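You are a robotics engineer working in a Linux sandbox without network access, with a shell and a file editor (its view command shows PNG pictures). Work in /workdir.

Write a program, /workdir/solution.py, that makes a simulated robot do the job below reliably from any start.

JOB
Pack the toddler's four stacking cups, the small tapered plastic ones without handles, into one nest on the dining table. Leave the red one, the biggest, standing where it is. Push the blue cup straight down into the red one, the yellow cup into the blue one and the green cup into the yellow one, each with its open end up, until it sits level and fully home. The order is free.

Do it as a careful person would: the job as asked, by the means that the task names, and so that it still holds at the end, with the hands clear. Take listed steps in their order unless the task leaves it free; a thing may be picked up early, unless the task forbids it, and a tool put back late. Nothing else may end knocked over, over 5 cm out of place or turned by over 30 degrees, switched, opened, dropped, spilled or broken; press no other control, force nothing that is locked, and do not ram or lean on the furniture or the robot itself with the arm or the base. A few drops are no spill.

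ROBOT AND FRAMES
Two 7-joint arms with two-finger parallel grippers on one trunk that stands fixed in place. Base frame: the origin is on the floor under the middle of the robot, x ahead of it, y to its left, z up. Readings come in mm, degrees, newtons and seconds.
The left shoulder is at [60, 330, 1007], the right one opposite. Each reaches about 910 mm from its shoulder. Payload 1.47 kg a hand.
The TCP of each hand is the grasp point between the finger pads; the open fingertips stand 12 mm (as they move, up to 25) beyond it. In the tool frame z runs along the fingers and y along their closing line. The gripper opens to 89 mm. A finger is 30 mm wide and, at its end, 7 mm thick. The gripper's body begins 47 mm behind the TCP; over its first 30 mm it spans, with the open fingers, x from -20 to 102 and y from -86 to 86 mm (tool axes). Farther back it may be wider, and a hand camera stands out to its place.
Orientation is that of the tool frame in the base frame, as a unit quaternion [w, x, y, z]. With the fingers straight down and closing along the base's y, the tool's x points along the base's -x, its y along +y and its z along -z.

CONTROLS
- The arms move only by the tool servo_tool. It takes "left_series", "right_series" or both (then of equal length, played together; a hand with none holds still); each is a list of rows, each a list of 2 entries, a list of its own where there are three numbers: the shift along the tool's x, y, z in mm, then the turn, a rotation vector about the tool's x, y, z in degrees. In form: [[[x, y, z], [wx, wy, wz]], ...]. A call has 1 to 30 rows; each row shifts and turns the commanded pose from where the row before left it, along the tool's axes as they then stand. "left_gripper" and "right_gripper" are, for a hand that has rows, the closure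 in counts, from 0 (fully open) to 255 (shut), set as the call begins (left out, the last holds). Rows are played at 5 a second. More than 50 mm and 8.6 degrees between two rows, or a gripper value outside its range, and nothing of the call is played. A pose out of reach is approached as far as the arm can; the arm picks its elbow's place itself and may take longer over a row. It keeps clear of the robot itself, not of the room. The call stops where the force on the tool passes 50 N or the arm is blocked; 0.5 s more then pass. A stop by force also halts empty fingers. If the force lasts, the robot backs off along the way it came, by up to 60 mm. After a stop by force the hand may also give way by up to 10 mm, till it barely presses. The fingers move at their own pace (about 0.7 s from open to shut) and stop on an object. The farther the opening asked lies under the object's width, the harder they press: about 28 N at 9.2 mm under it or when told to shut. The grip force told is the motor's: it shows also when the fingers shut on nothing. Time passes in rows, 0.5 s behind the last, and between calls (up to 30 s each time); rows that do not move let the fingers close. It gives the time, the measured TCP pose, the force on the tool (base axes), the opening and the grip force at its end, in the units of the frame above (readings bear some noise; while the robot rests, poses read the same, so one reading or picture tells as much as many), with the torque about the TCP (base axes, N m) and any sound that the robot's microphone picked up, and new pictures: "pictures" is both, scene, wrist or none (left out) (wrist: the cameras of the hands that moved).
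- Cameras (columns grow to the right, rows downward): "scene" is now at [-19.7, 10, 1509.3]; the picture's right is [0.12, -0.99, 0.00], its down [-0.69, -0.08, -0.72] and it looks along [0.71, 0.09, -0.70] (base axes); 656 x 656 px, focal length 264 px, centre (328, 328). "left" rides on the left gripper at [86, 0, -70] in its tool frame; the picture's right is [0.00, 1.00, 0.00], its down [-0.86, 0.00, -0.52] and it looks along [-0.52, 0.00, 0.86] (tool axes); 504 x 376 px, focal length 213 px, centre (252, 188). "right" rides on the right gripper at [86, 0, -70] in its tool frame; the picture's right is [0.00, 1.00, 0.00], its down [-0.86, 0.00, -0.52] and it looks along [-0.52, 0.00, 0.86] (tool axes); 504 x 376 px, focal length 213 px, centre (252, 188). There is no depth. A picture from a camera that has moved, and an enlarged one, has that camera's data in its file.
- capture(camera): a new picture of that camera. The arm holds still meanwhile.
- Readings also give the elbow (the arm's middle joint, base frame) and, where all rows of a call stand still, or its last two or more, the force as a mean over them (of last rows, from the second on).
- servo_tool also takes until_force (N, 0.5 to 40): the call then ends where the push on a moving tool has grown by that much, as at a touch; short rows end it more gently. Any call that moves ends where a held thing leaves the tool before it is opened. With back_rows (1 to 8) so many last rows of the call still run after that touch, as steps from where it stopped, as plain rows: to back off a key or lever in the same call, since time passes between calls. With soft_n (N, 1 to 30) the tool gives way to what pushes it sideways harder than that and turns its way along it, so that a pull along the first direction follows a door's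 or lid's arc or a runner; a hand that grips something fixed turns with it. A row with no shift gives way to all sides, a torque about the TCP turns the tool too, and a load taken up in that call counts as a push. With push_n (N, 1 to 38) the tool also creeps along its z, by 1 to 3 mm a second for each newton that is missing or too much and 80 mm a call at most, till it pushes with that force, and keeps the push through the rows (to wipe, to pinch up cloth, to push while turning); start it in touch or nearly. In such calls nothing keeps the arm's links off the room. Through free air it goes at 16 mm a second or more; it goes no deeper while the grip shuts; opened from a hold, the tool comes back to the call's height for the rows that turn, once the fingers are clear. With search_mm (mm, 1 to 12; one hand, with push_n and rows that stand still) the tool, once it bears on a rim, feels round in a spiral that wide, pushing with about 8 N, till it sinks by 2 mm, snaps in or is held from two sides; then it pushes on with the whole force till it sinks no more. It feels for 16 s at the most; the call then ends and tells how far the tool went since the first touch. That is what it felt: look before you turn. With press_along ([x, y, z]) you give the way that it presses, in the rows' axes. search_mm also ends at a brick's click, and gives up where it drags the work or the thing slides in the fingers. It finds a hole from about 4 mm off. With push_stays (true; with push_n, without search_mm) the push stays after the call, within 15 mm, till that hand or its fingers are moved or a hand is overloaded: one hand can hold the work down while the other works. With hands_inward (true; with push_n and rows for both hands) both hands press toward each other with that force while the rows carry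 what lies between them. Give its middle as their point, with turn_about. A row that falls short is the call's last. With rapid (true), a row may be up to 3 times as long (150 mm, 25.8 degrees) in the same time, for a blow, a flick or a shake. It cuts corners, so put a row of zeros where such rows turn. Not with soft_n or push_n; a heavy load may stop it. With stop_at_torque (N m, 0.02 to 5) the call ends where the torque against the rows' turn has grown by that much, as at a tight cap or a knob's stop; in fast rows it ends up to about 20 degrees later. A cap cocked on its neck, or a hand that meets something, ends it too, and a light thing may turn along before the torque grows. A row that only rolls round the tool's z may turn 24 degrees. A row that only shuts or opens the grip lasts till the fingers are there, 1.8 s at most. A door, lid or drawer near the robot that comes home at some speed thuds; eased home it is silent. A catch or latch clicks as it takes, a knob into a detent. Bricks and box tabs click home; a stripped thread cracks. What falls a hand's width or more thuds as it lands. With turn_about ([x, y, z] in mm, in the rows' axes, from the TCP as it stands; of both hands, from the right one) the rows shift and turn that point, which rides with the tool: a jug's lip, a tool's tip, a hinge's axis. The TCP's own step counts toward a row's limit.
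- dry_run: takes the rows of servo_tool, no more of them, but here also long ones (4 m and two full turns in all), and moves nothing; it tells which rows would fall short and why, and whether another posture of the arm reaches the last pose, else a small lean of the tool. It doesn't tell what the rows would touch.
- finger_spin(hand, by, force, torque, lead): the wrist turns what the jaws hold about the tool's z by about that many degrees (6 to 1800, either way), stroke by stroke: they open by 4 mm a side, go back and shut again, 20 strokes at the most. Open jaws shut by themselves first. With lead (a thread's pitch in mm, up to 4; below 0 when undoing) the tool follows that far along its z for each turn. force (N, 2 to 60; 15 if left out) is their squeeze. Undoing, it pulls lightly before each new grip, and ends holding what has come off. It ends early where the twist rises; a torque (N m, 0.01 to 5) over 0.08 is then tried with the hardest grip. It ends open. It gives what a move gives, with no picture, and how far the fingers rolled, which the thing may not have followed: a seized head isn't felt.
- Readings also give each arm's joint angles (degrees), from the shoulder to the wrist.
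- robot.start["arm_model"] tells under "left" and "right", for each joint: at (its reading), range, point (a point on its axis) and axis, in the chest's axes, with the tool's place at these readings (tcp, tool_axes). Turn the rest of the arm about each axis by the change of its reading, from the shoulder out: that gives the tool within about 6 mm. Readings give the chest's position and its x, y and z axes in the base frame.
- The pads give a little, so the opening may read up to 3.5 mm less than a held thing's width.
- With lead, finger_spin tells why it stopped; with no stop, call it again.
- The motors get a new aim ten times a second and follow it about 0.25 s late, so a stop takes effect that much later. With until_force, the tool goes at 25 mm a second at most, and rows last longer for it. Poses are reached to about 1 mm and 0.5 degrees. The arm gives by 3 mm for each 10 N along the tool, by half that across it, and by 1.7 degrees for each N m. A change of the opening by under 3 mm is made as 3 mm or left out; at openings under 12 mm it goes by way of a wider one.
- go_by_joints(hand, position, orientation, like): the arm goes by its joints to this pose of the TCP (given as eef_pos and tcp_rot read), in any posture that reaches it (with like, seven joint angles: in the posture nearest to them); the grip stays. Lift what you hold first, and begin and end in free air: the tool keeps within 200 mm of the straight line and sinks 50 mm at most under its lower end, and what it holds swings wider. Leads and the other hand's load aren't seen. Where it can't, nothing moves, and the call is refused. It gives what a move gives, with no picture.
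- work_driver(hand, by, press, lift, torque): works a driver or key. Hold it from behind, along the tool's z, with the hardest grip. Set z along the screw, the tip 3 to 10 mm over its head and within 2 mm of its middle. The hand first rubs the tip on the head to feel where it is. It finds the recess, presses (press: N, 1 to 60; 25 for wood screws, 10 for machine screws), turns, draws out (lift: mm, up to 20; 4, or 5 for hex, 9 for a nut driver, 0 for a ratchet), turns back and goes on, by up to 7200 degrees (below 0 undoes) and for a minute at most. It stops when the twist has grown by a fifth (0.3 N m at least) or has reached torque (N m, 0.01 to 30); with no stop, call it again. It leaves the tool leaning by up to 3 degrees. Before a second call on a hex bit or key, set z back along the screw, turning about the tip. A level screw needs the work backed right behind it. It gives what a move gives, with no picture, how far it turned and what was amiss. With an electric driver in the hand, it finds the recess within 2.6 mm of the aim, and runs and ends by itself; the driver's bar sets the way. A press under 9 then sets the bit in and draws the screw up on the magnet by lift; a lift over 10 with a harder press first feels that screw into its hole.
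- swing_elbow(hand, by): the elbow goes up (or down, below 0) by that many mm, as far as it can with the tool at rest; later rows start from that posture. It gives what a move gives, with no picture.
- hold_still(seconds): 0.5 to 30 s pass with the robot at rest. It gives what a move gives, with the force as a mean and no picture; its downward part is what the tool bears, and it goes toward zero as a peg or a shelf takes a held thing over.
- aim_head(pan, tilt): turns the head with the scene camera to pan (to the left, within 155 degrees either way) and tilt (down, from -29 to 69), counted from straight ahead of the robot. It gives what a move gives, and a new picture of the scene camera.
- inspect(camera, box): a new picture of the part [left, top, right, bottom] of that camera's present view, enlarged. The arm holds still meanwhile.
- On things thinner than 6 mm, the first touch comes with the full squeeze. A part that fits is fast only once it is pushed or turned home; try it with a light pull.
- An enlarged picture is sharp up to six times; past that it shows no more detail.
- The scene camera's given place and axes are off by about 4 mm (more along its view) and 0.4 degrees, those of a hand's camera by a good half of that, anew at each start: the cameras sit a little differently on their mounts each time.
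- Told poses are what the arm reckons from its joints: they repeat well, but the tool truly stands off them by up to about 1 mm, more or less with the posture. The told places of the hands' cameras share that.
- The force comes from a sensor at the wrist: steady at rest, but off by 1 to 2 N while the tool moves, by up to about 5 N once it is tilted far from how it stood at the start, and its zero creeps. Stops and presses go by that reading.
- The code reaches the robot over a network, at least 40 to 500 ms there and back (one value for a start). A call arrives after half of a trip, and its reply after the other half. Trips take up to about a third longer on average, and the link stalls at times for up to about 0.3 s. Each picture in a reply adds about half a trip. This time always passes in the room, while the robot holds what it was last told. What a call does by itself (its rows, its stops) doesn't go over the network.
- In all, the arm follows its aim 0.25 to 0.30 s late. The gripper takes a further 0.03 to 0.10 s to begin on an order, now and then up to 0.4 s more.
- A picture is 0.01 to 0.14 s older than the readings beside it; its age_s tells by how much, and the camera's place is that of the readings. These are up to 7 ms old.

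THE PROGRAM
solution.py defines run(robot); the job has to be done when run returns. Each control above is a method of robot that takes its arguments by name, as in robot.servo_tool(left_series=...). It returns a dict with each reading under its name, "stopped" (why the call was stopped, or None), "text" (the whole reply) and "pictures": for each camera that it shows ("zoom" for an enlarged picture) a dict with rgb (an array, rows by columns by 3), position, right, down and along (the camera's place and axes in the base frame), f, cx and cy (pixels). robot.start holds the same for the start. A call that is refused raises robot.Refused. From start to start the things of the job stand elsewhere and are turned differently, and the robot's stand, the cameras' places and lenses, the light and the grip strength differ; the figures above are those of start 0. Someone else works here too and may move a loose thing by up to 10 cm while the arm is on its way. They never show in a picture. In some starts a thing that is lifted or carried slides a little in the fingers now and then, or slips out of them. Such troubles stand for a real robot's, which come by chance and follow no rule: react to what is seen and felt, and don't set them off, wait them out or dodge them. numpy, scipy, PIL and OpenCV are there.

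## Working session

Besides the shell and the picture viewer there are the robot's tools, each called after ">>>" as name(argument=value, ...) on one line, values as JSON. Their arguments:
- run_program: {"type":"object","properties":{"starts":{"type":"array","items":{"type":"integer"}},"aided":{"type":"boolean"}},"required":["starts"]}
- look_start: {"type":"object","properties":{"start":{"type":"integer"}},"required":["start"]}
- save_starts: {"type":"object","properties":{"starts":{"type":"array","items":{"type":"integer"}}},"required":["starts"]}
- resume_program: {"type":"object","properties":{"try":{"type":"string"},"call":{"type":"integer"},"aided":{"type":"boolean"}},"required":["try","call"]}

Start 0 reads:
time_s: 0.0
left_eef_pos: [362.7, 147.6, 1089.1]
left_tcp_rot: [0.0, 0.0, 1.0, 0.001]
left_ft_force: [0.0, 0.0, 0.0]
left_torque: [0.0, 0.0, 0.0]
left_grip_width: 88.7
left_grasp_force: 0.1
left_joint angles: [61.4, -26.7, -23.2, 120.0, -10.2, 84.9, -138.6]
left_elbow: [36.0, 416.9, 1291.0]
right_eef_pos: [418.8, -196.9, 1055.5]
right_tcp_rot: [0.001, 0.0, 1.0, -0.001]
right_ft_force: [0.0, 0.0, 0.0]
right_torque: [0.0, 0.0, 0.0]
right_grip_width: 88.7
right_grasp_force: 0.2
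right_joint angles: [81.1, -30.9, -47.4, 120.3, -22.5, 82.4, -138.7]
right_elbow: [80.0, -455.1, 1276.9]
chest position: [0.0, 0.1, 1007.0]
chest axes: [[1.0, -0.0002, 0.0], [0.0002, 1.0, 0.0], [0.0, 0.0, 1.0]]
head pan, tilt: [6.9, 44.2]
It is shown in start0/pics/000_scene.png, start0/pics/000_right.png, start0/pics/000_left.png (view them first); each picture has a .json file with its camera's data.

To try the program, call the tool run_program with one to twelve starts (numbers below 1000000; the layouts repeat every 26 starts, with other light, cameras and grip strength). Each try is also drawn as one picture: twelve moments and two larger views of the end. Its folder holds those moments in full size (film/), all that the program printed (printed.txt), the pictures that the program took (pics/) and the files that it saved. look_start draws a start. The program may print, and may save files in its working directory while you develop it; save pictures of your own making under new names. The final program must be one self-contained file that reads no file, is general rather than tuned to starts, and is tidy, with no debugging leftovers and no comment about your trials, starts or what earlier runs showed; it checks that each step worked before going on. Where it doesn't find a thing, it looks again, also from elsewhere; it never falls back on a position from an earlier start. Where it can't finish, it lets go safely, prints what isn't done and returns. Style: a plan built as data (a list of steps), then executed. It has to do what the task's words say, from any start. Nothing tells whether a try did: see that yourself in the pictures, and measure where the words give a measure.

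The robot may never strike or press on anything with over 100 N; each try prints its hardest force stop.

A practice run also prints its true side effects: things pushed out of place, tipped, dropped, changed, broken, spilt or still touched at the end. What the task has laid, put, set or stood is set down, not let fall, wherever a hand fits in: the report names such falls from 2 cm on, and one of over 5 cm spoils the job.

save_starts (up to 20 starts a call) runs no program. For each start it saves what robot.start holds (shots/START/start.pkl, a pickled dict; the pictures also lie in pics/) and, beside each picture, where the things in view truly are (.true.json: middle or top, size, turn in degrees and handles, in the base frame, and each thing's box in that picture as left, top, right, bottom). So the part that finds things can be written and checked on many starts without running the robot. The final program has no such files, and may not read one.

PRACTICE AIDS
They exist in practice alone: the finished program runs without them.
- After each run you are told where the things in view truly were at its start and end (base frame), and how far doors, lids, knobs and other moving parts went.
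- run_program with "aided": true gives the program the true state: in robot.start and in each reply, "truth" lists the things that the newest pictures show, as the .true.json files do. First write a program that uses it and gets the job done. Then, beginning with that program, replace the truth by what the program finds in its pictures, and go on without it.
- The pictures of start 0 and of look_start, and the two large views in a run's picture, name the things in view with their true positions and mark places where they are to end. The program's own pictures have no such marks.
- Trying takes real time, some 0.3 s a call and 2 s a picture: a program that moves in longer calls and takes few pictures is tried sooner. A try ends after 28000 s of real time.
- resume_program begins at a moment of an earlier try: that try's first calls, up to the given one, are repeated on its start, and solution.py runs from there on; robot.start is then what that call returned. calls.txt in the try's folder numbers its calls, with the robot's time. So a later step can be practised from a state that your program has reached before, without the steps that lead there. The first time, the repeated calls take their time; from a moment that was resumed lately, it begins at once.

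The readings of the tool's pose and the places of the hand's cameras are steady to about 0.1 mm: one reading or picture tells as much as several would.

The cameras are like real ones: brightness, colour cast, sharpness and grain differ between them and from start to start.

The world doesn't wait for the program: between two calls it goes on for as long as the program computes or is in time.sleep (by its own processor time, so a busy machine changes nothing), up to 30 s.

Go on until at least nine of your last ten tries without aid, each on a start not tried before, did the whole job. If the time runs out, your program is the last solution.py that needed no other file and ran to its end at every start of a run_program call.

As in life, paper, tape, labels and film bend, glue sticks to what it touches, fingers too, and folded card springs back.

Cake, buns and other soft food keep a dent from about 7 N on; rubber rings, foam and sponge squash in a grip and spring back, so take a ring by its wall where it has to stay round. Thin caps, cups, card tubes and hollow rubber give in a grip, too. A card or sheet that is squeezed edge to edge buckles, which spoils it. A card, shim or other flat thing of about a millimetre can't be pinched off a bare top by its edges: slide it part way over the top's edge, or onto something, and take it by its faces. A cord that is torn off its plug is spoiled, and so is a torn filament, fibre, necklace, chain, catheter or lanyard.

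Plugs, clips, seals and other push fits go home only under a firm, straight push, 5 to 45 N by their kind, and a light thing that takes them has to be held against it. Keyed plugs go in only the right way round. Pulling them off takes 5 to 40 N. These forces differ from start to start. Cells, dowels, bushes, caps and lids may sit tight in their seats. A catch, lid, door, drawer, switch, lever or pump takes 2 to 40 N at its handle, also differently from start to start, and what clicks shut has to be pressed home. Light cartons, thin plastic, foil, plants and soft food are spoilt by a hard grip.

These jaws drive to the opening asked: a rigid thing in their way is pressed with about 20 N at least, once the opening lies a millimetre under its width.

```bash
cd /workdir; ls -laR . | head -50; cat start0/pics/*.json; python3 -c "import cv2, numpy, scipy; print(cv2.__version__, numpy.__version__, scipy.__version__)"; nproc; free -g
```

```text
.:
total 16
drwxr-xr-x  4 agent agent 4096 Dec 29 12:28 .
drwxr-xr-x 22 root  root  4096 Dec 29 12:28 ..
drwxr-xr-x  2 agent agent 4096 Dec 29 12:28 pics
drwxr-xr-x  3 agent agent 4096 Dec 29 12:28 start0

./pics:
total 8
drwxr-xr-x 2 agent agent 4096 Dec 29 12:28 .
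drwxr-xr-x 4 agent agent 4096 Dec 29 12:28 ..

./start0:
total 12
drwxr-xr-x 3 agent agent 4096 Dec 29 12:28 .
drwxr-xr-x 4 agent agent 4096 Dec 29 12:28 ..
drwxr-xr-x 2 agent agent 4096 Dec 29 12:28 pics

./start0/pics:
total 1112
drwxr-xr-x 2 agent agent   4096 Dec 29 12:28 .
drwxr-xr-x 3 agent agent   4096 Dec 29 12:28 ..
-rw-r--r-- 1 agent agent    194 Jan  1  1970 000_left.json
-rw-r--r-- 1 agent agent 261657 Jan  1  1970 000_left.png
-rw-r--r-- 1 agent agent    196 Jan  1  1970 000_right.json
-rw-r--r-- 1 agent agent 269345 Jan  1  1970 000_right.png
-rw-r--r-- 1 agent agent    195 Jan  1  1970 000_scene.json
-rw-r--r-- 1 agent agent 584211 Jan  1  1970 000_scene.png
{"position": [276.9, 147.4, 1159.2], "right": [-0.0001, 1.0, 0.0009], "down": [0.8563, -0.0004, 0.5164], "along": [0.5164, 0.0008, -0.8563], "f": 212.8, "cx": 252.0, "cy": 188.0, "age_s": 0.095}{"position": [332.8, -197.6, 1126.1], "right": [-0.0006, 1.0, -0.0005], "down": [0.8555, 0.0008, 0.5178], "along": [0.5178, -0.0001, -0.8555], "f": 212.8, "cx": 252.0, "cy": 188.0, "age_s": 0.068}{"position": [-19.7, 10.0, 1509.3], "right": [0.1203, -0.9927, 0.0], "down": [-0.6924, -0.0839, -0.7166], "along": [0.7114, 0.0862, -0.6974], "f": 264.0, "cx": 328.0, "cy": 328.0, "age_s": 0.074}4.12.0 2.3.5 1.16.1
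2
               total        used        free      shared  buff/cache   available
Mem:               3           0           3           0           0           3
Swap:              0           0           0
```

View /workdir/start0/pics/000_scene.png

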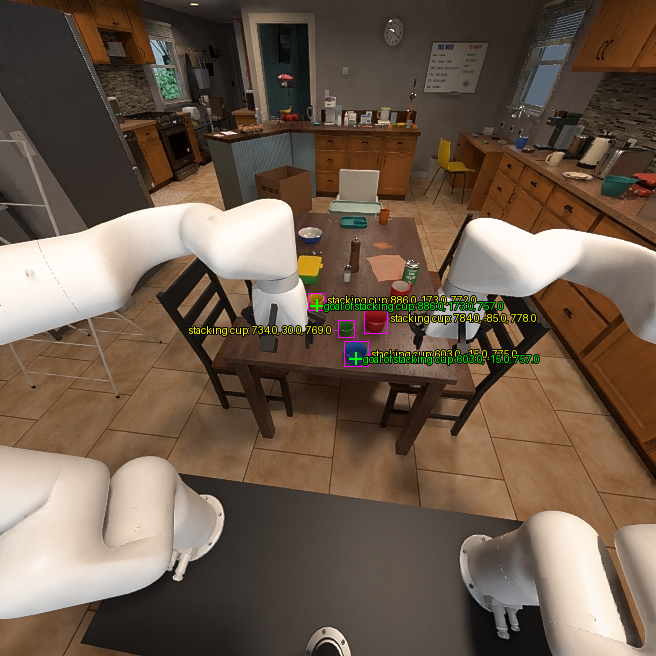

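View /workdir/start0/pics/000_right.png

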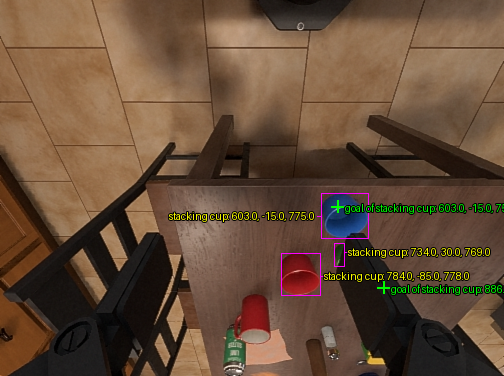

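View /workdir/start0/pics/000_left.png

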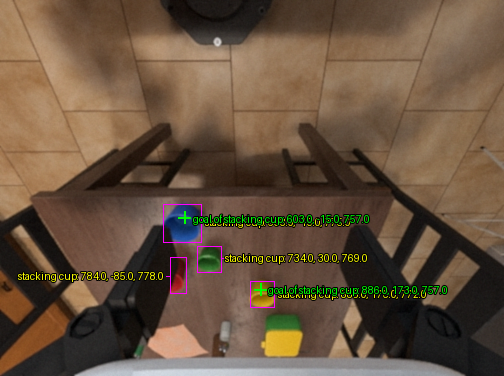

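>>> save_starts(starts=[0,1,2,3,4,5,6,7,8,9,10,11,12])

```text
shots/0: start.pkl, pics/000_scene.true.json, pics/000_right.true.json, pics/000_left.true.json
shots/1: start.pkl, pics/000_scene.true.json, pics/000_right.true.json, pics/000_left.true.json
shots/2: start.pkl, pics/000_scene.true.json, pics/000_right.true.json, pics/000_left.true.json
shots/3: start.pkl, pics/000_scene.true.json, pics/000_right.true.json, pics/000_left.true.json
shots/4: start.pkl, pics/000_scene.true.json, pics/000_right.true.json, pics/000_left.true.json
shots/5: start.pkl, pics/000_scene.true.json, pics/000_right.true.json, pics/000_left.true.json
shots/6: start.pkl, pics/000_scene.true.json, pics/000_right.true.json, pics/000_left.true.json
shots/7: start.pkl, pics/000_scene.true.json, pics/000_right.true.json, pics/000_left.true.json
shots/8: start.pkl, pics/000_scene.true.json, pics/000_right.true.json, pics/000_left.true.json
shots/9: start.pkl, pics/000_scene.true.json, pics/000_right.true.json, pics/000_left.true.json
shots/10: start.pkl, pics/000_scene.true.json, pics/000_right.true.json, pics/000_left.true.json
shots/11: start.pkl, pics/000_scene.true.json, pics/000_right.true.json, pics/000_left.true.json
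shots/12: start.pkl, pics/000_scene.true.json, pics/000_right.true.json, pics/000_left.true.json
```

```bash
cd /workdir; ls shots/0 shots/0/pics; cat shots/0/pics/000_scene.true.json; echo; python3 -c "
import pickle
s=pickle.load(open('shots/0/start.pkl','rb'))
for k,v in s.items():
    if k=='pictures':
        for c,p in v.items(): print(c,{a:(b if a!='rgb' else b.shape) for a,b in p.items()})
    else: print(k,':',v)
"
```

```text
shots/0:
pics
start.pkl

shots/0/pics:
000_left.json
000_left.png
000_left.true.json
000_right.json
000_right.png
000_right.true.json
000_scene.json
000_scene.png
000_scene.true.json
{"time_s": 0.0, "things": [{"name": "stacking cup", "centre": [603.0, -15.0, 775.0], "size": [82.0, 82.0, 50.0], "yaw": -28.0, "tilt": 0, "foot_top_z": [750.0, 800.0], "box": [344, 341, 368, 366]}, {"name": "stacking cup", "centre": [784.0, -85.0, 778.0], "size": [92.0, 92.0, 56.0], "yaw": -2.0, "tilt": 0, "foot_top_z": [750.0, 806.0], "box": [364, 309, 387, 333]}, {"name": "stacking cup", "centre": [886.0, 173.0, 772.0], "size": [72.0, 72.0, 44.0], "yaw": 150.0, "tilt": 0, "foot_top_z": [750.0, 794.0], "box": [308, 293, 324, 310]}, {"name": "stacking cup", "centre": [734.0, 30.0, 769.0], "size": [62.0, 62.0, 38.0], "yaw": -2.0, "tilt": 0, "foot_top_z": [750.0, 788.0], "box": [338, 320, 354, 337]}]}
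stopped : None
text : time_s: 0.0
left_eef_pos: [362.7, 147.6, 1089.1]
left_tcp_rot: [0.0, 0.0, 1.0, 0.001]
left_ft_force: [0.0, 0.0, 0.0]
left_torque: [0.0, 0.0, 0.0]
left_grip_width: 88.7
left_grasp_force: 0.1
left_joint angles: [61.4, -26.7, -23.2, 120.0, -10.2, 84.9, -138.6]
left_elbow: [36.0, 416.9, 1291.0]
right_eef_pos: [418.8, -196.9, 1055.5]
right_tcp_rot: [0.001, 0.0, 1.0, -0.001]
right_ft_force: [0.0, 0.0, 0.0]
right_torque: [0.0, 0.0, 0.0]
right_grip_width: 88.7
right_grasp_force: 0.2
right_joint angles: [81.1, -30.9, -47.4, 120.3, -22.5, 82.4, -138.7]
right_elbow: [80.0, -455.1, 1276.9]
chest position: [0.0, 0.1, 1007.0]
chest axes: [[1.0, -0.0002, 0.0], [0.0002, 1.0, 0.0], [0.0, 0.0, 1.0]]
head pan, tilt: [6.9, 44.2]
time_s : 0.0
left_eef_pos : [362.7, 147.6, 1089.1]
left_tcp_rot : [0.0, 0.0, 1.0, 0.001]
left_ft_force : [0.0, 0.0, 0.0]
left_torque : [0.0, 0.0, 0.0]
left_grip_width : 88.7
left_grasp_force : 0.1
left_joint angles : [61.4, -26.7, -23.2, 120.0, -10.2, 84.9, -138.6]
left_elbow : [36.0, 416.9, 1291.0]
right_eef_pos : [418.8, -196.9, 1055.5]
right_tcp_rot : [0.001, 0.0, 1.0, -0.001]
right_ft_force : [0.0, 0.0, 0.0]
right_torque : [0.0, 0.0, 0.0]
right_grip_width : 88.7
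right_grasp_force : 0.2
right_joint angles : [81.1, -30.9, -47.4, 120.3, -22.5, 82.4, -138.7]
right_elbow : [80.0, -455.1, 1276.9]
chest position : [0.0, 0.1, 1007.0]
chest axes : [[1.0, -0.0002, 0.0], [0.0002, 1.0, 0.0], [0.0, 0.0, 1.0]]
head pan, tilt : [6.9, 44.2]
scene {'position': array([ -19.7,   10. , 1509.3]), 'right': array([ 0.1203, -0.9927,  0.    ]), 'down': array([-0.6924, -0.0839, -0.7166]), 'along': array([ 0.7114,  0.0862, -0.6974]), 'f': 264.0, 'cx': 328.0, 'cy': 328.0, 'age_s': 0.074, 'rgb': (656, 656, 3)}
right {'position': array([ 332.8, -197.6, 1126.1]), 'right': array([-6.e-04,  1.e+00, -5.e-04]), 'down': array([8.555e-01, 8.000e-04, 5.178e-01]), 'along': array([ 5.178e-01, -1.000e-04, -8.555e-01]), 'f': 212.8, 'cx': 252.0, 'cy': 188.0, 'age_s': 0.068, 'rgb': (376, 504, 3)}
left {'position': array([ 276.9,  147.4, 1159.2]), 'right': array([-1.e-04,  1.e+00,  9.e-04]), 'down': array([ 8.563e-01, -4.000e-04,  5.164e-01]), 'along': array([ 5.164e-01,  8.000e-04, -8.563e-01]), 'f': 212.8, 'cx': 252.0, 'cy': 188.0, 'age_s': 0.095, 'rgb': (376, 504, 3)}
arm_model : {'left': {'at': [61.42, -26.66, -23.15, 119.98, -10.22, 84.94, -138.59], 'range': [[-175.0, 175.0], [-116.0, 118.0], [-175.0, 175.0], [-3.0, 181.0], [-175.0, 175.0], [-95.0, 178.0], [-175.0, 175.0]], 'point': [[60.0, 330.0, 0.0], [60.0, 330.0, 0.0], [-2.9, 445.4, 261.9], [35.9, 417.4, 283.5], [305.9, 197.5, 328.9], [305.9, 197.5, 328.9], [362.8, 147.3, 231.9]], 'axis': [[0.0, 0.0, -1.0], [0.8781, 0.4785, 0.0], [0.2147, -0.394, -0.8937], [0.6393, 0.7485, -0.1764], [-0.7469, 0.659, 0.0892], [0.6616, 0.7498, 0.0004], [0.0004, -0.0009, 1.0]], 'slides': [False, False, False, False, False, False, False], 'tcp': [362.7, 147.5, 82.1], 'tool_axes': [[-1.0, 0.0003, 0.0004], [0.0003, 1.0, 0.0009], [-0.0004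, 0.0009, -1.0]]}, 'right': {'at': [81.13, -30.93, -47.4, 120.3, -22.52, 82.39, -138.72], 'range': [[-175.0, 175.0], [-116.0, 118.0], [-175.0, 175.0], [-3.0, 181.0], [-175.0, 175.0], [-95.0, 178.0], [-175.0, 175.0]], 'point': [[60.0, -330.0, 0.0], [60.0, -330.0, 0.0], [36.8, -478.8, 251.3], [79.7, -454.7, 269.6], [361.5, -246.8, 295.3], [361.5, -246.8, 295.3], [418.7, -196.8, 198.3]], 'axis': [[0.0, 0.0, 1.0], [-0.988, 0.1542, 0.0], [-0.0793, -0.5079, 0.8578], [-0.5715, 0.7282, 0.3784], [0.7452, 0.6536, -0.1323], [-0.6595, 0.7517, -0.0013], [0.001, -0.0009, -1.0]], 'slides': [False, False, False, False, False, False, False], 'tcp': [418.9, -196.9, 48.5], 'tool_axes': [[-1.0, 0.0003, -0.001], [0.0003, 1.0, -0.0009], [0.001, -0.0009, -1.0]]}}
```

```bash
cd /workdir; for i in $(seq 0 12); do echo == $i; cat shots/$i/pics/000_scene.true.json | tr -d '\n ' ; echo; done
```

```text
== 0
{"time_s":0.0,"things":[{"name":"stackingcup","centre":[603.0,-15.0,775.0],"size":[82.0,82.0,50.0],"yaw":-28.0,"tilt":0,"foot_top_z":[750.0,800.0],"box":[344,341,368,366]},{"name":"stackingcup","centre":[784.0,-85.0,778.0],"size":[92.0,92.0,56.0],"yaw":-2.0,"tilt":0,"foot_top_z":[750.0,806.0],"box":[364,309,387,333]},{"name":"stackingcup","centre":[886.0,173.0,772.0],"size":[72.0,72.0,44.0],"yaw":150.0,"tilt":0,"foot_top_z":[750.0,794.0],"box":[308,293,324,310]},{"name":"stackingcup","centre":[734.0,30.0,769.0],"size":[62.0,62.0,38.0],"yaw":-2.0,"tilt":0,"foot_top_z":[750.0,788.0],"box":[338,320,354,337]}]}
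== 1
{"time_s":0.0,"things":[{"name":"stackingcup","centre":[703.0,-46.0,775.0],"size":[82.0,82.0,50.0],"yaw":7.0,"tilt":0,"foot_top_z":[750.0,800.0],"box":[366,373,392,400]},{"name":"stackingcup","centre":[783.0,71.0,778.0],"size":[92.0,92.0,56.0],"yaw":-10.0,"tilt":0,"foot_top_z":[750.0,806.0],"box":[332,351,358,379]},{"name":"stackingcup","centre":[635.0,255.0,772.0],"size":[72.0,72.0,44.0],"yaw":-102.0,"tilt":0,"foot_top_z":[750.0,794.0],"box":[271,380,294,404]},{"name":"stackingcup","centre":[601.0,-36.0,769.0],"size":[62.0,62.0,38.0],"yaw":112.0,"tilt":0,"foot_top_z":[750.0,788.0],"box":[364,400,385,424]}]}
== 2
{"time_s":0.0,"things":[{"name":"stackingcup","centre":[652.0,-106.0,775.0],"size":[82.0,82.0,50.0],"yaw":171.0,"tilt":0,"foot_top_z":[750.0,800.0],"box":[318,344,344,371]},{"name":"stackingcup","centre":[820.0,-30.0,778.0],"size":[92.0,92.0,56.0],"yaw":-87.0,"tilt":0,"foot_top_z":[750.0,806.0],"box":[292,312,317,338]},{"name":"stackingcup","centre":[874.0,214.0,772.0],"size":[72.0,72.0,44.0],"yaw":144.0,"tilt":0,"foot_top_z":[750.0,794.0],"box":[228,311,249,331]},{"name":"stackingcup","centre":[620.0,100.0,769.0],"size":[62.0,62.0,38.0],"yaw":158.0,"tilt":0,"foot_top_z":[750.0,788.0],"box":[257,361,277,382]}]}
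== 3
{"time_s":0.0,"things":[{"name":"stackingcup","centre":[894.0,67.0,775.0],"size":[82.0,82.0,50.0],"yaw":37.0,"tilt":0,"foot_top_z":[750.0,800.0],"box":[397,306,417,325]},{"name":"stackingcup","centre":[613.0,217.0,778.0],"size":[92.0,92.0,56.0],"yaw":-14.0,"tilt":0,"foot_top_z":[750.0,806.0],"box":[341,334,365,360]},{"name":"stackingcup","centre":[924.0,193.0,772.0],"size":[72.0,72.0,44.0],"yaw":-75.0,"tilt":0,"foot_top_z":[750.0,794.0],"box":[373,297,389,313]},{"name":"stackingcup","centre":[755.0,167.0,769.0],"size":[62.0,62.0,38.0],"yaw":157.0,"tilt":0,"foot_top_z":[750.0,788.0],"box":[369,322,384,337]}]}
== 4
{"time_s":0.0,"things":[{"name":"stackingcup","centre":[597.0,41.0,775.0],"size":[82.0,82.0,50.0],"yaw":14.0,"tilt":0,"foot_top_z":[750.0,800.0],"box":[356,298,378,322]},{"name":"stackingcup","centre":[841.0,-2.0,778.0],"size":[92.0,92.0,56.0],"yaw":-111.0,"tilt":0,"foot_top_z":[750.0,806.0],"box":[376,258,399,281]},{"name":"stackingcup","centre":[648.0,195.0,772.0],"size":[72.0,72.0,44.0],"yaw":76.0,"tilt":0,"foot_top_z":[750.0,794.0],"box":[321,284,339,303]},{"name":"stackingcup","centre":[543.0,187.0,769.0],"size":[62.0,62.0,38.0],"yaw":-78.0,"tilt":0,"foot_top_z":[750.0,788.0],"box":[316,305,333,323]}]}
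== 5
{"time_s":0.0,"things":[{"name":"stackingcup","centre":[640.0,-27.0,775.0],"size":[82.0,82.0,50.0],"yaw":-142.0,"tilt":0,"foot_top_z":[750.0,800.0],"box":[414,389,445,421]},{"name":"stackingcup","centre":[805.0,95.0,778.0],"size":[92.0,92.0,56.0],"yaw":140.0,"tilt":0,"foot_top_z":[750.0,806.0],"box":[383,342,412,372]},{"name":"stackingcup","centre":[590.0,356.0,772.0],"size":[72.0,72.0,44.0],"yaw":-114.0,"tilt":0,"foot_top_z":[750.0,794.0],"box":[285,370,309,396]},{"name":"stackingcup","centre":[652.0,202.0,769.0],"size":[62.0,62.0,38.0],"yaw":103.0,"tilt":0,"foot_top_z":[750.0,788.0],"box":[342,372,362,394]}]}
== 6
{"time_s":0.0,"things":[{"name":"stackingcup","centre":[586.0,-60.0,775.0],"size":[82.0,82.0,50.0],"yaw":18.0,"tilt":0,"foot_top_z":[750.0,800.0],"box":[309,288,332,313]},{"name":"stackingcup","centre":[812.0,10.0,778.0],"size":[92.0,92.0,56.0],"yaw":-79.0,"tilt":0,"foot_top_z":[750.0,806.0],"box":[284,246,308,271]},{"name":"stackingcup","centre":[730.0,144.0,772.0],"size":[72.0,72.0,44.0],"yaw":111.0,"tilt":0,"foot_top_z":[750.0,794.0],"box":[252,267,272,288]},{"name":"stackingcup","centre":[744.0,-121.0,769.0],"size":[62.0,62.0,38.0],"yaw":-137.0,"tilt":0,"foot_top_z":[750.0,788.0],"box":[324,261,340,278]}]}
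== 7
{"time_s":0.0,"things":[{"name":"stackingcup","centre":[829.0,70.0,775.0],"size":[82.0,82.0,50.0],"yaw":-118.0,"tilt":0,"foot_top_z":[750.0,800.0],"box":[254,312,273,332]},{"name":"stackingcup","centre":[839.0,-54.0,778.0],"size":[92.0,92.0,56.0],"yaw":-93.0,"tilt":0,"foot_top_z":[750.0,806.0],"box":[281,305,302,327]},{"name":"stackingcup","centre":[665.0,114.0,772.0],"size":[72.0,72.0,44.0],"yaw":-30.0,"tilt":0,"foot_top_z":[750.0,794.0],"box":[244,342,264,362]},{"name":"stackingcup","centre":[530.0,46.0,769.0],"size":[62.0,62.0,38.0],"yaw":-80.0,"tilt":0,"foot_top_z":[750.0,788.0],"box":[266,367,284,387]}]}
== 8
{"time_s":0.0,"things":[{"name":"stackingcup","centre":[756.0,-91.0,775.0],"size":[82.0,82.0,50.0],"yaw":-28.0,"tilt":0,"foot_top_z":[750.0,800.0],"box":[367,336,391,361]},{"name":"stackingcup","centre":[738.0,174.0,778.0],"size":[92.0,92.0,56.0],"yaw":164.0,"tilt":0,"foot_top_z":[750.0,806.0],"box":[289,333,315,360]},{"name":"stackingcup","centre":[883.0,225.0,772.0],"size":[72.0,72.0,44.0],"yaw":-132.0,"tilt":0,"foot_top_z":[750.0,794.0],"box":[290,311,304,331]},{"name":"stackingcup","centre":[584.0,-131.0,769.0],"size":[62.0,62.0,38.0],"yaw":-78.0,"tilt":0,"foot_top_z":[750.0,788.0],"box":[383,379,403,401]}]}
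== 9
{"time_s":0.0,"things":[{"name":"stackingcup","centre":[762.0,-39.0,775.0],"size":[82.0,82.0,50.0],"yaw":-19.0,"tilt":0,"foot_top_z":[750.0,800.0],"box":[370,319,390,340]},{"name":"stackingcup","centre":[616.0,155.0,778.0],"size":[92.0,92.0,56.0],"yaw":-82.0,"tilt":0,"foot_top_z":[750.0,806.0],"box":[316,335,339,360]},{"name":"stackingcup","centre":[762.0,226.0,772.0],"size":[72.0,72.0,44.0],"yaw":-127.0,"tilt":0,"foot_top_z":[750.0,794.0],"box":[311,313,327,330]},{"name":"stackingcup","centre":[552.0,-22.0,769.0],"size":[62.0,62.0,38.0],"yaw":-94.0,"tilt":0,"foot_top_z":[750.0,788.0],"box":[363,359,380,378]}]}
== 10
{"time_s":0.0,"things":[{"name":"stackingcup","centre":[859.0,-69.0,775.0],"size":[82.0,82.0,50.0],"yaw":89.0,"tilt":0,"foot_top_z":[750.0,800.0],"box":[336,336,359,360]},{"name":"stackingcup","centre":[601.0,9.0,778.0],"size":[92.0,92.0,56.0],"yaw":41.0,"tilt":0,"foot_top_z":[750.0,806.0],"box":[310,387,341,422]},{"name":"stackingcup","centre":[880.0,218.0,772.0],"size":[72.0,72.0,44.0],"yaw":128.0,"tilt":0,"foot_top_z":[750.0,794.0],"box":[258,335,278,355]},{"name":"stackingcup","centre":[770.0,201.0,769.0],"size":[62.0,62.0,38.0],"yaw":8.0,"tilt":0,"foot_top_z":[750.0,788.0],"box":[259,358,278,377]}]}
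== 11
{"time_s":0.0,"things":[{"name":"stackingcup","centre":[598.0,137.0,775.0],"size":[82.0,82.0,50.0],"yaw":10.0,"tilt":0,"foot_top_z":[750.0,800.0],"box":[335,379,357,403]},{"name":"stackingcup","centre":[855.0,6.0,778.0],"size":[92.0,92.0,56.0],"yaw":135.0,"tilt":0,"foot_top_z":[750.0,806.0],"box":[378,342,400,364]},{"name":"stackingcup","centre":[725.0,132.0,772.0],"size":[72.0,72.0,44.0],"yaw":-49.0,"tilt":0,"foot_top_z":[750.0,794.0],"box":[345,359,363,378]},{"name":"stackingcup","centre":[829.0,150.0,769.0],"size":[62.0,62.0,38.0],"yaw":72.0,"tilt":0,"foot_top_z":[750.0,788.0],"box":[348,345,362,359]}]}
== 12
{"time_s":0.0,"things":[{"name":"stackingcup","centre":[723.0,-49.0,775.0],"size":[82.0,82.0,50.0],"yaw":-90.0,"tilt":0,"foot_top_z":[750.0,800.0],"box":[391,328,417,355]},{"name":"stackingcup","centre":[837.0,60.0,778.0],"size":[92.0,92.0,56.0],"yaw":-106.0,"tilt":0,"foot_top_z":[750.0,806.0],"box":[360,299,387,327]},{"name":"stackingcup","centre":[660.0,254.0,772.0],"size":[72.0,72.0,44.0],"yaw":140.0,"tilt":0,"foot_top_z":[750.0,794.0],"box":[294,330,317,353]},{"name":"stackingcup","centre":[805.0,264.0,769.0],"size":[62.0,62.0,38.0],"yaw":-21.0,"tilt":0,"foot_top_z":[750.0,788.0],"box":[311,303,323,322]}]}
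```

```bash
cd /workdir; mkdir -p dev; cat > dev/mont.py <<'E'
import pickle,json,sys,numpy as np,cv2
ids=[int(a) for a in sys.argv[2:]]
tiles=[]
for i in ids:
    s=pickle.load(open(f'shots/{i}/start.pkl','rb'))
    t=json.load(open(f'shots/{i}/pics/000_scene.true.json'))['things']
    b=np.array([x['box'] for x in t]); cx=(b[:,0].min()+b[:,2].max())//2; cy=(b[:,1].min()+b[:,3].max())//2
    im=s['pictures']['scene']['rgb'][cy-90:cy+70,cx-110:cx+110]
    im=cv2.resize(im,None,fx=3,fy=3,interpolation=cv2.INTER_CUBIC)
    cv2.putText(im,str(i),(5,25),0,1,(255,255,255),2)
    tiles.append(im)
while len(tiles)%3: tiles.append(tiles[0]*0)
m=np.vstack([np.hstack(tiles[k:k+3]) for k in range(0,len(tiles),3)])
cv2.imwrite(sys.argv[1],m[...,::-1])
E
python3 dev/mont.py dev/m1.png 0 1 2 3 4 5; python3 dev/mont.py dev/m2.png 6 7 8 9 10 11 12
```

```text
(no output)
```

View /workdir/dev/m1.png

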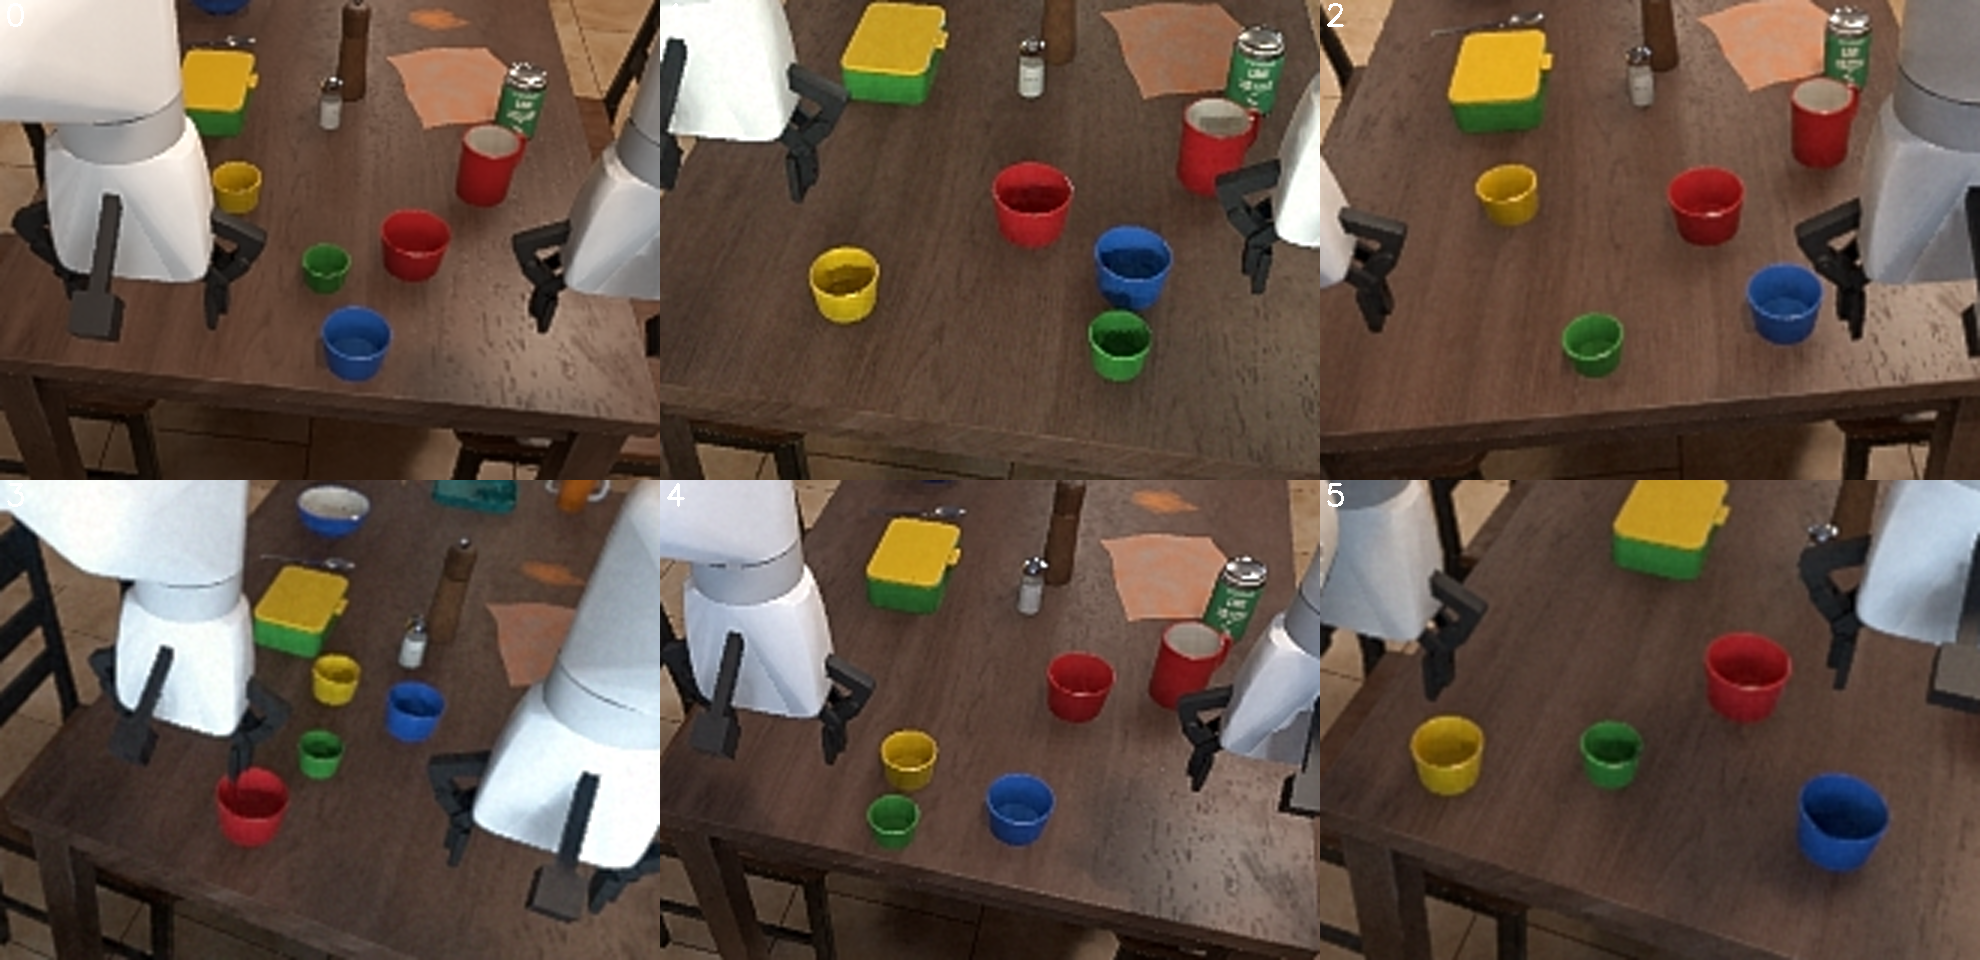

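View /workdir/dev/m2.png

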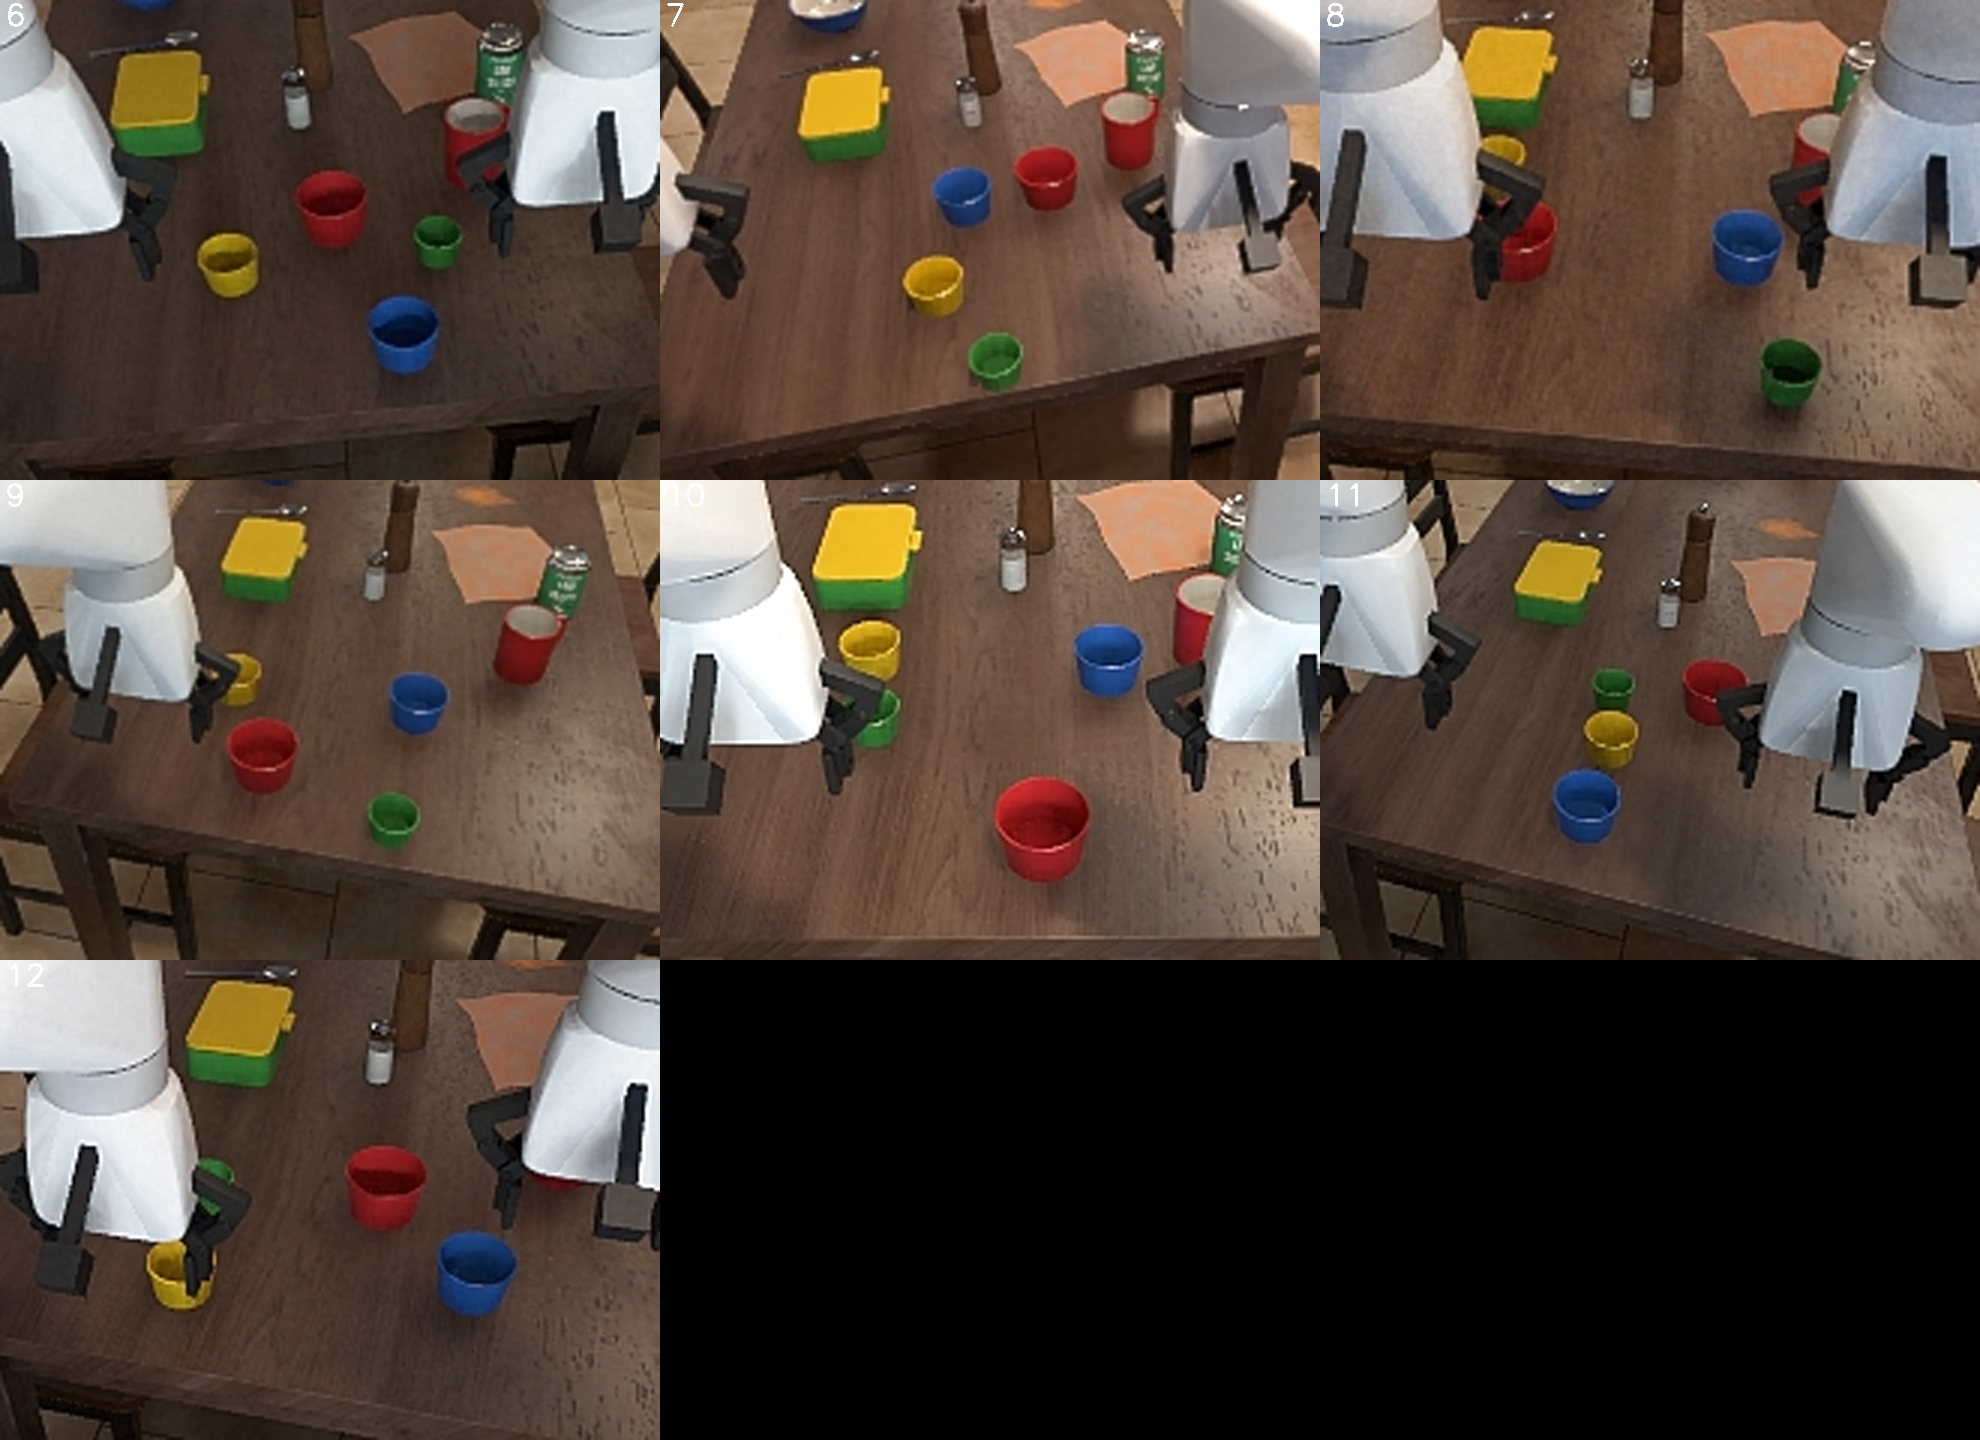

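```bash
cd /workdir; python3 -c "
import pickle,json,numpy as np
for i in range(13):
    s=pickle.load(open(f'shots/{i}/start.pkl','rb'))
    t=json.load(open(f'shots/{i}/pics/000_scene.true.json'))['things']
    print(i,s['chest position'],s['chest axes'][0],s['arm_model']['left']['point'][0],s['left_eef_pos'],s['right_eef_pos'],s['head pan, tilt'],s['pictures']['scene']['f'],s['pictures']['left']['f'],s['pictures']['scene']['position'])
    for n,x in zip('BRYG',t):
        c=np.array(x['centre']);c[2]=x['foot_top_z'][1]
        print('   ',n,c,[ (round(np.linalg.norm((c-[60,y,1007])[:2])),round(np.linalg.norm(c-[60,y,1007]))) for y in (330,-330)])
"
```

```text
0 [0.0, 0.1, 1007.0] [1.0, -0.0002, 0.0] [60.0, 330.0, 0.0] [362.7, 147.6, 1089.1] [418.8, -196.9, 1055.5] [6.9, 44.2] 264.0 212.8 [ -19.7   10.  1509.3]
    B [603. -15. 800.] [(643, 676), (628, 661)]
    R [784. -85. 806.] [(835, 858), (764, 790)]
    Y [886. 173. 794.] [(841, 867), (967, 990)]
    G [734.  30. 788.] [(738, 770), (764, 795)]
1 [-0.2, 0.1, 1007.0] [1.0, -0.0002, 0.0] [60.0, 330.0, 0.0] [432.7, 249.9, 1107.1] [436.4, -155.0, 1064.5] [8.3, 35.7] 308.6 212.8 [ -14.3   12.7 1522.1]
    B [703. -46. 800.] [(745, 773), (703, 733)]
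    R [783.  71. 806.] [(768, 794), (827, 851)]
    Y [635. 255. 794.] [(580, 618), (820, 847)]
    G [601. -36. 788.] [(653, 689), (616, 654)]
2 [-0.0, 0.1, 1007.3] [1.0, -0.0002, 0.0] [60.0, 330.0, 0.0] [444.0, 259.7, 1035.7] [358.2, -157.0, 1088.0] [-6.6, 41.9] 298.7 212.8 [ -18.    -9.8 1512.8]
    B [ 652. -106.  800.] [(735, 764), (633, 666)]
    R [820. -30. 806.] [(841, 865), (817, 841)]
    Y [874. 214. 794.] [(822, 849), (979, 1002)]
    G [620. 100. 788.] [(605, 644), (706, 739)]
3 [0.1, -0.0, 1006.8] [1.0, -0.0002, 0.0] [60.0, 330.0, 0.0] [407.0, 220.3, 1063.4] [387.5, -55.5, 1070.4] [24.8, 43.4] 252.1 212.8 [ -26.1   34.9 1510.5]
    B [894.  67. 800.] [(874, 899), (924, 947)]
    R [613. 217. 806.] [(564, 599), (778, 803)]
    Y [924. 193. 794.] [(875, 900), (1010, 1032)]
    G [755. 167. 788.] [(714, 747), (854, 882)]
4 [-0.0, 0.1, 1007.0] [1.0, 0.0, 0.0] [60.0, 330.0, 0.0] [394.5, 241.9, 1045.8] [467.3, -157.3, 1019.8] [15.3, 53.4] 251.4 212.8 [ -30.1   19.7 1496.6]
    B [597.  41. 800.] [(610, 644), (653, 685)]
    R [841.  -2. 806.] [(849, 872), (847, 871)]
    Y [648. 195. 794.] [(603, 640), (788, 817)]
    G [543. 187. 788.] [(504, 549), (708, 741)]
5 [-0.1, -0.2, 1007.0] [1.0, -0.0002, 0.0] [60.0, 330.0, 0.0] [427.6, 320.1, 1052.9] [460.9, -35.4, 1119.3] [20.3, 37.3] 323.1 212.8 [ -19.8   30.4 1519.5]
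    B [640. -27. 800.] [(681, 712), (654, 686)]
    R [805.  95. 806.] [(781, 807), (858, 881)]
    Y [590. 356. 794.] [(531, 572), (867, 893)]
    G [652. 202. 788.] [(606, 644), (796, 825)]
6 [-0.1, 0.0, 1007.2] [1.0, -0.0002, 0.0] [60.0, 330.0, 0.0] [422.7, 187.7, 1076.8] [428.7, -173.9, 1063.5] [-6.9, 55.2] 268.3 212.8 [ -29.9   -8.7 1494.4]
    B [586. -60. 800.] [(655, 687), (591, 626)]
    R [812.  10. 806.] [(817, 842), (825, 849)]
    Y [730. 144. 794.] [(695, 727), (821, 848)]
    G [ 744. -121.  788.] [(819, 848), (715, 748)]
7 [0.1, 0.0, 1007.0] [1.0, -0.0002, 0.0] [60.0, 330.0, 0.0] [393.0, 244.7, 1114.0] [426.5, -181.8, 1022.3] [-13.2, 43.2] 249.1 212.8 [ -20.6  -19.  1510.7]
    B [829.  70. 800.] [(812, 838), (867, 891)]
    R [839. -54. 806.] [(869, 891), (826, 851)]
    Y [665. 114. 794.] [(642, 677), (750, 780)]
    G [530.  46. 788.] [(549, 591), (602, 640)]
8 [-0.1, -0.0, 1007.0] [1.0, -0.0002, 0.0] [60.0, 330.0, 0.0] [357.5, 159.9, 1121.5] [439.2, -145.9, 1068.0] [5.9, 40.1] 302.6 212.8 [ -16.6    8.9 1515.4]
    B [756. -91. 800.] [(813, 839), (736, 764)]
    R [738. 174. 806.] [(696, 724), (845, 868)]
    Y [883. 225. 794.] [(830, 857), (993, 1015)]
    G [ 584. -131.  788.] [(698, 731), (561, 602)]
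9 [-0.1, 0.0, 1007.0] [1.0, -0.0002, 0.0] [60.0, 330.0, 0.0] [409.8, 215.5, 1047.2] [383.3, -566.0, 1094.9] [11.8, 44.0] 245.8 212.8 [ -20.7   17.  1509.7]
    B [762. -39. 800.] [(793, 820), (760, 788)]
    R [616. 155. 806.] [(583, 617), (738, 765)]
    Y [762. 226. 794.] [(710, 741), (896, 920)]
    G [552. -22. 788.] [(605, 643), (580, 620)]
10 [0.1, 0.2, 1007.0] [1.0, -0.0002, 0.0] [60.0, 330.0, 0.0] [422.4, 189.0, 1060.0] [439.4, -145.9, 1042.4] [-0.1, 36.8] 319.5 212.8 [-1.4000e+01 -1.0000e-01  1.5204e+03]
    B [859. -69. 800.] [(893, 917), (841, 866)]
    R [601.   9. 806.] [(629, 660), (638, 669)]
    Y [880. 218. 794.] [(828, 855), (986, 1009)]
    G [770. 201. 788.] [(722, 754), (887, 913)]
11 [0.2, -0.0, 1007.0] [1.0, -0.0002, 0.0] [60.0, 330.0, 0.0] [378.4, 266.6, 1118.2] [456.5, -75.1, 1043.9] [16.5, 35.7] 250.3 212.8 [ -16.9   25.2 1522.1]
    B [598. 137. 800.] [(572, 608), (712, 742)]
    R [855.   6. 806.] [(858, 882), (863, 886)]
    Y [725. 132. 794.] [(694, 726), (810, 837)]
    G [829. 150. 788.] [(790, 820), (907, 933)]
12 [0.1, 0.0, 1007.0] [1.0, -0.0002, 0.0] [60.0, 330.0, 0.0] [413.6, 207.0, 1044.1] [484.6, -89.4, 1082.4] [12.7, 43.6] 323.6 212.8 [ -20.7   18.4 1510.2]
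    B [723. -49. 800.] [(764, 791), (720, 749)]
    R [837.  60. 806.] [(823, 847), (869, 892)]
    Y [660. 254. 794.] [(605, 641), (837, 864)]
    G [805. 264. 788.] [(748, 779), (953, 978)]
```

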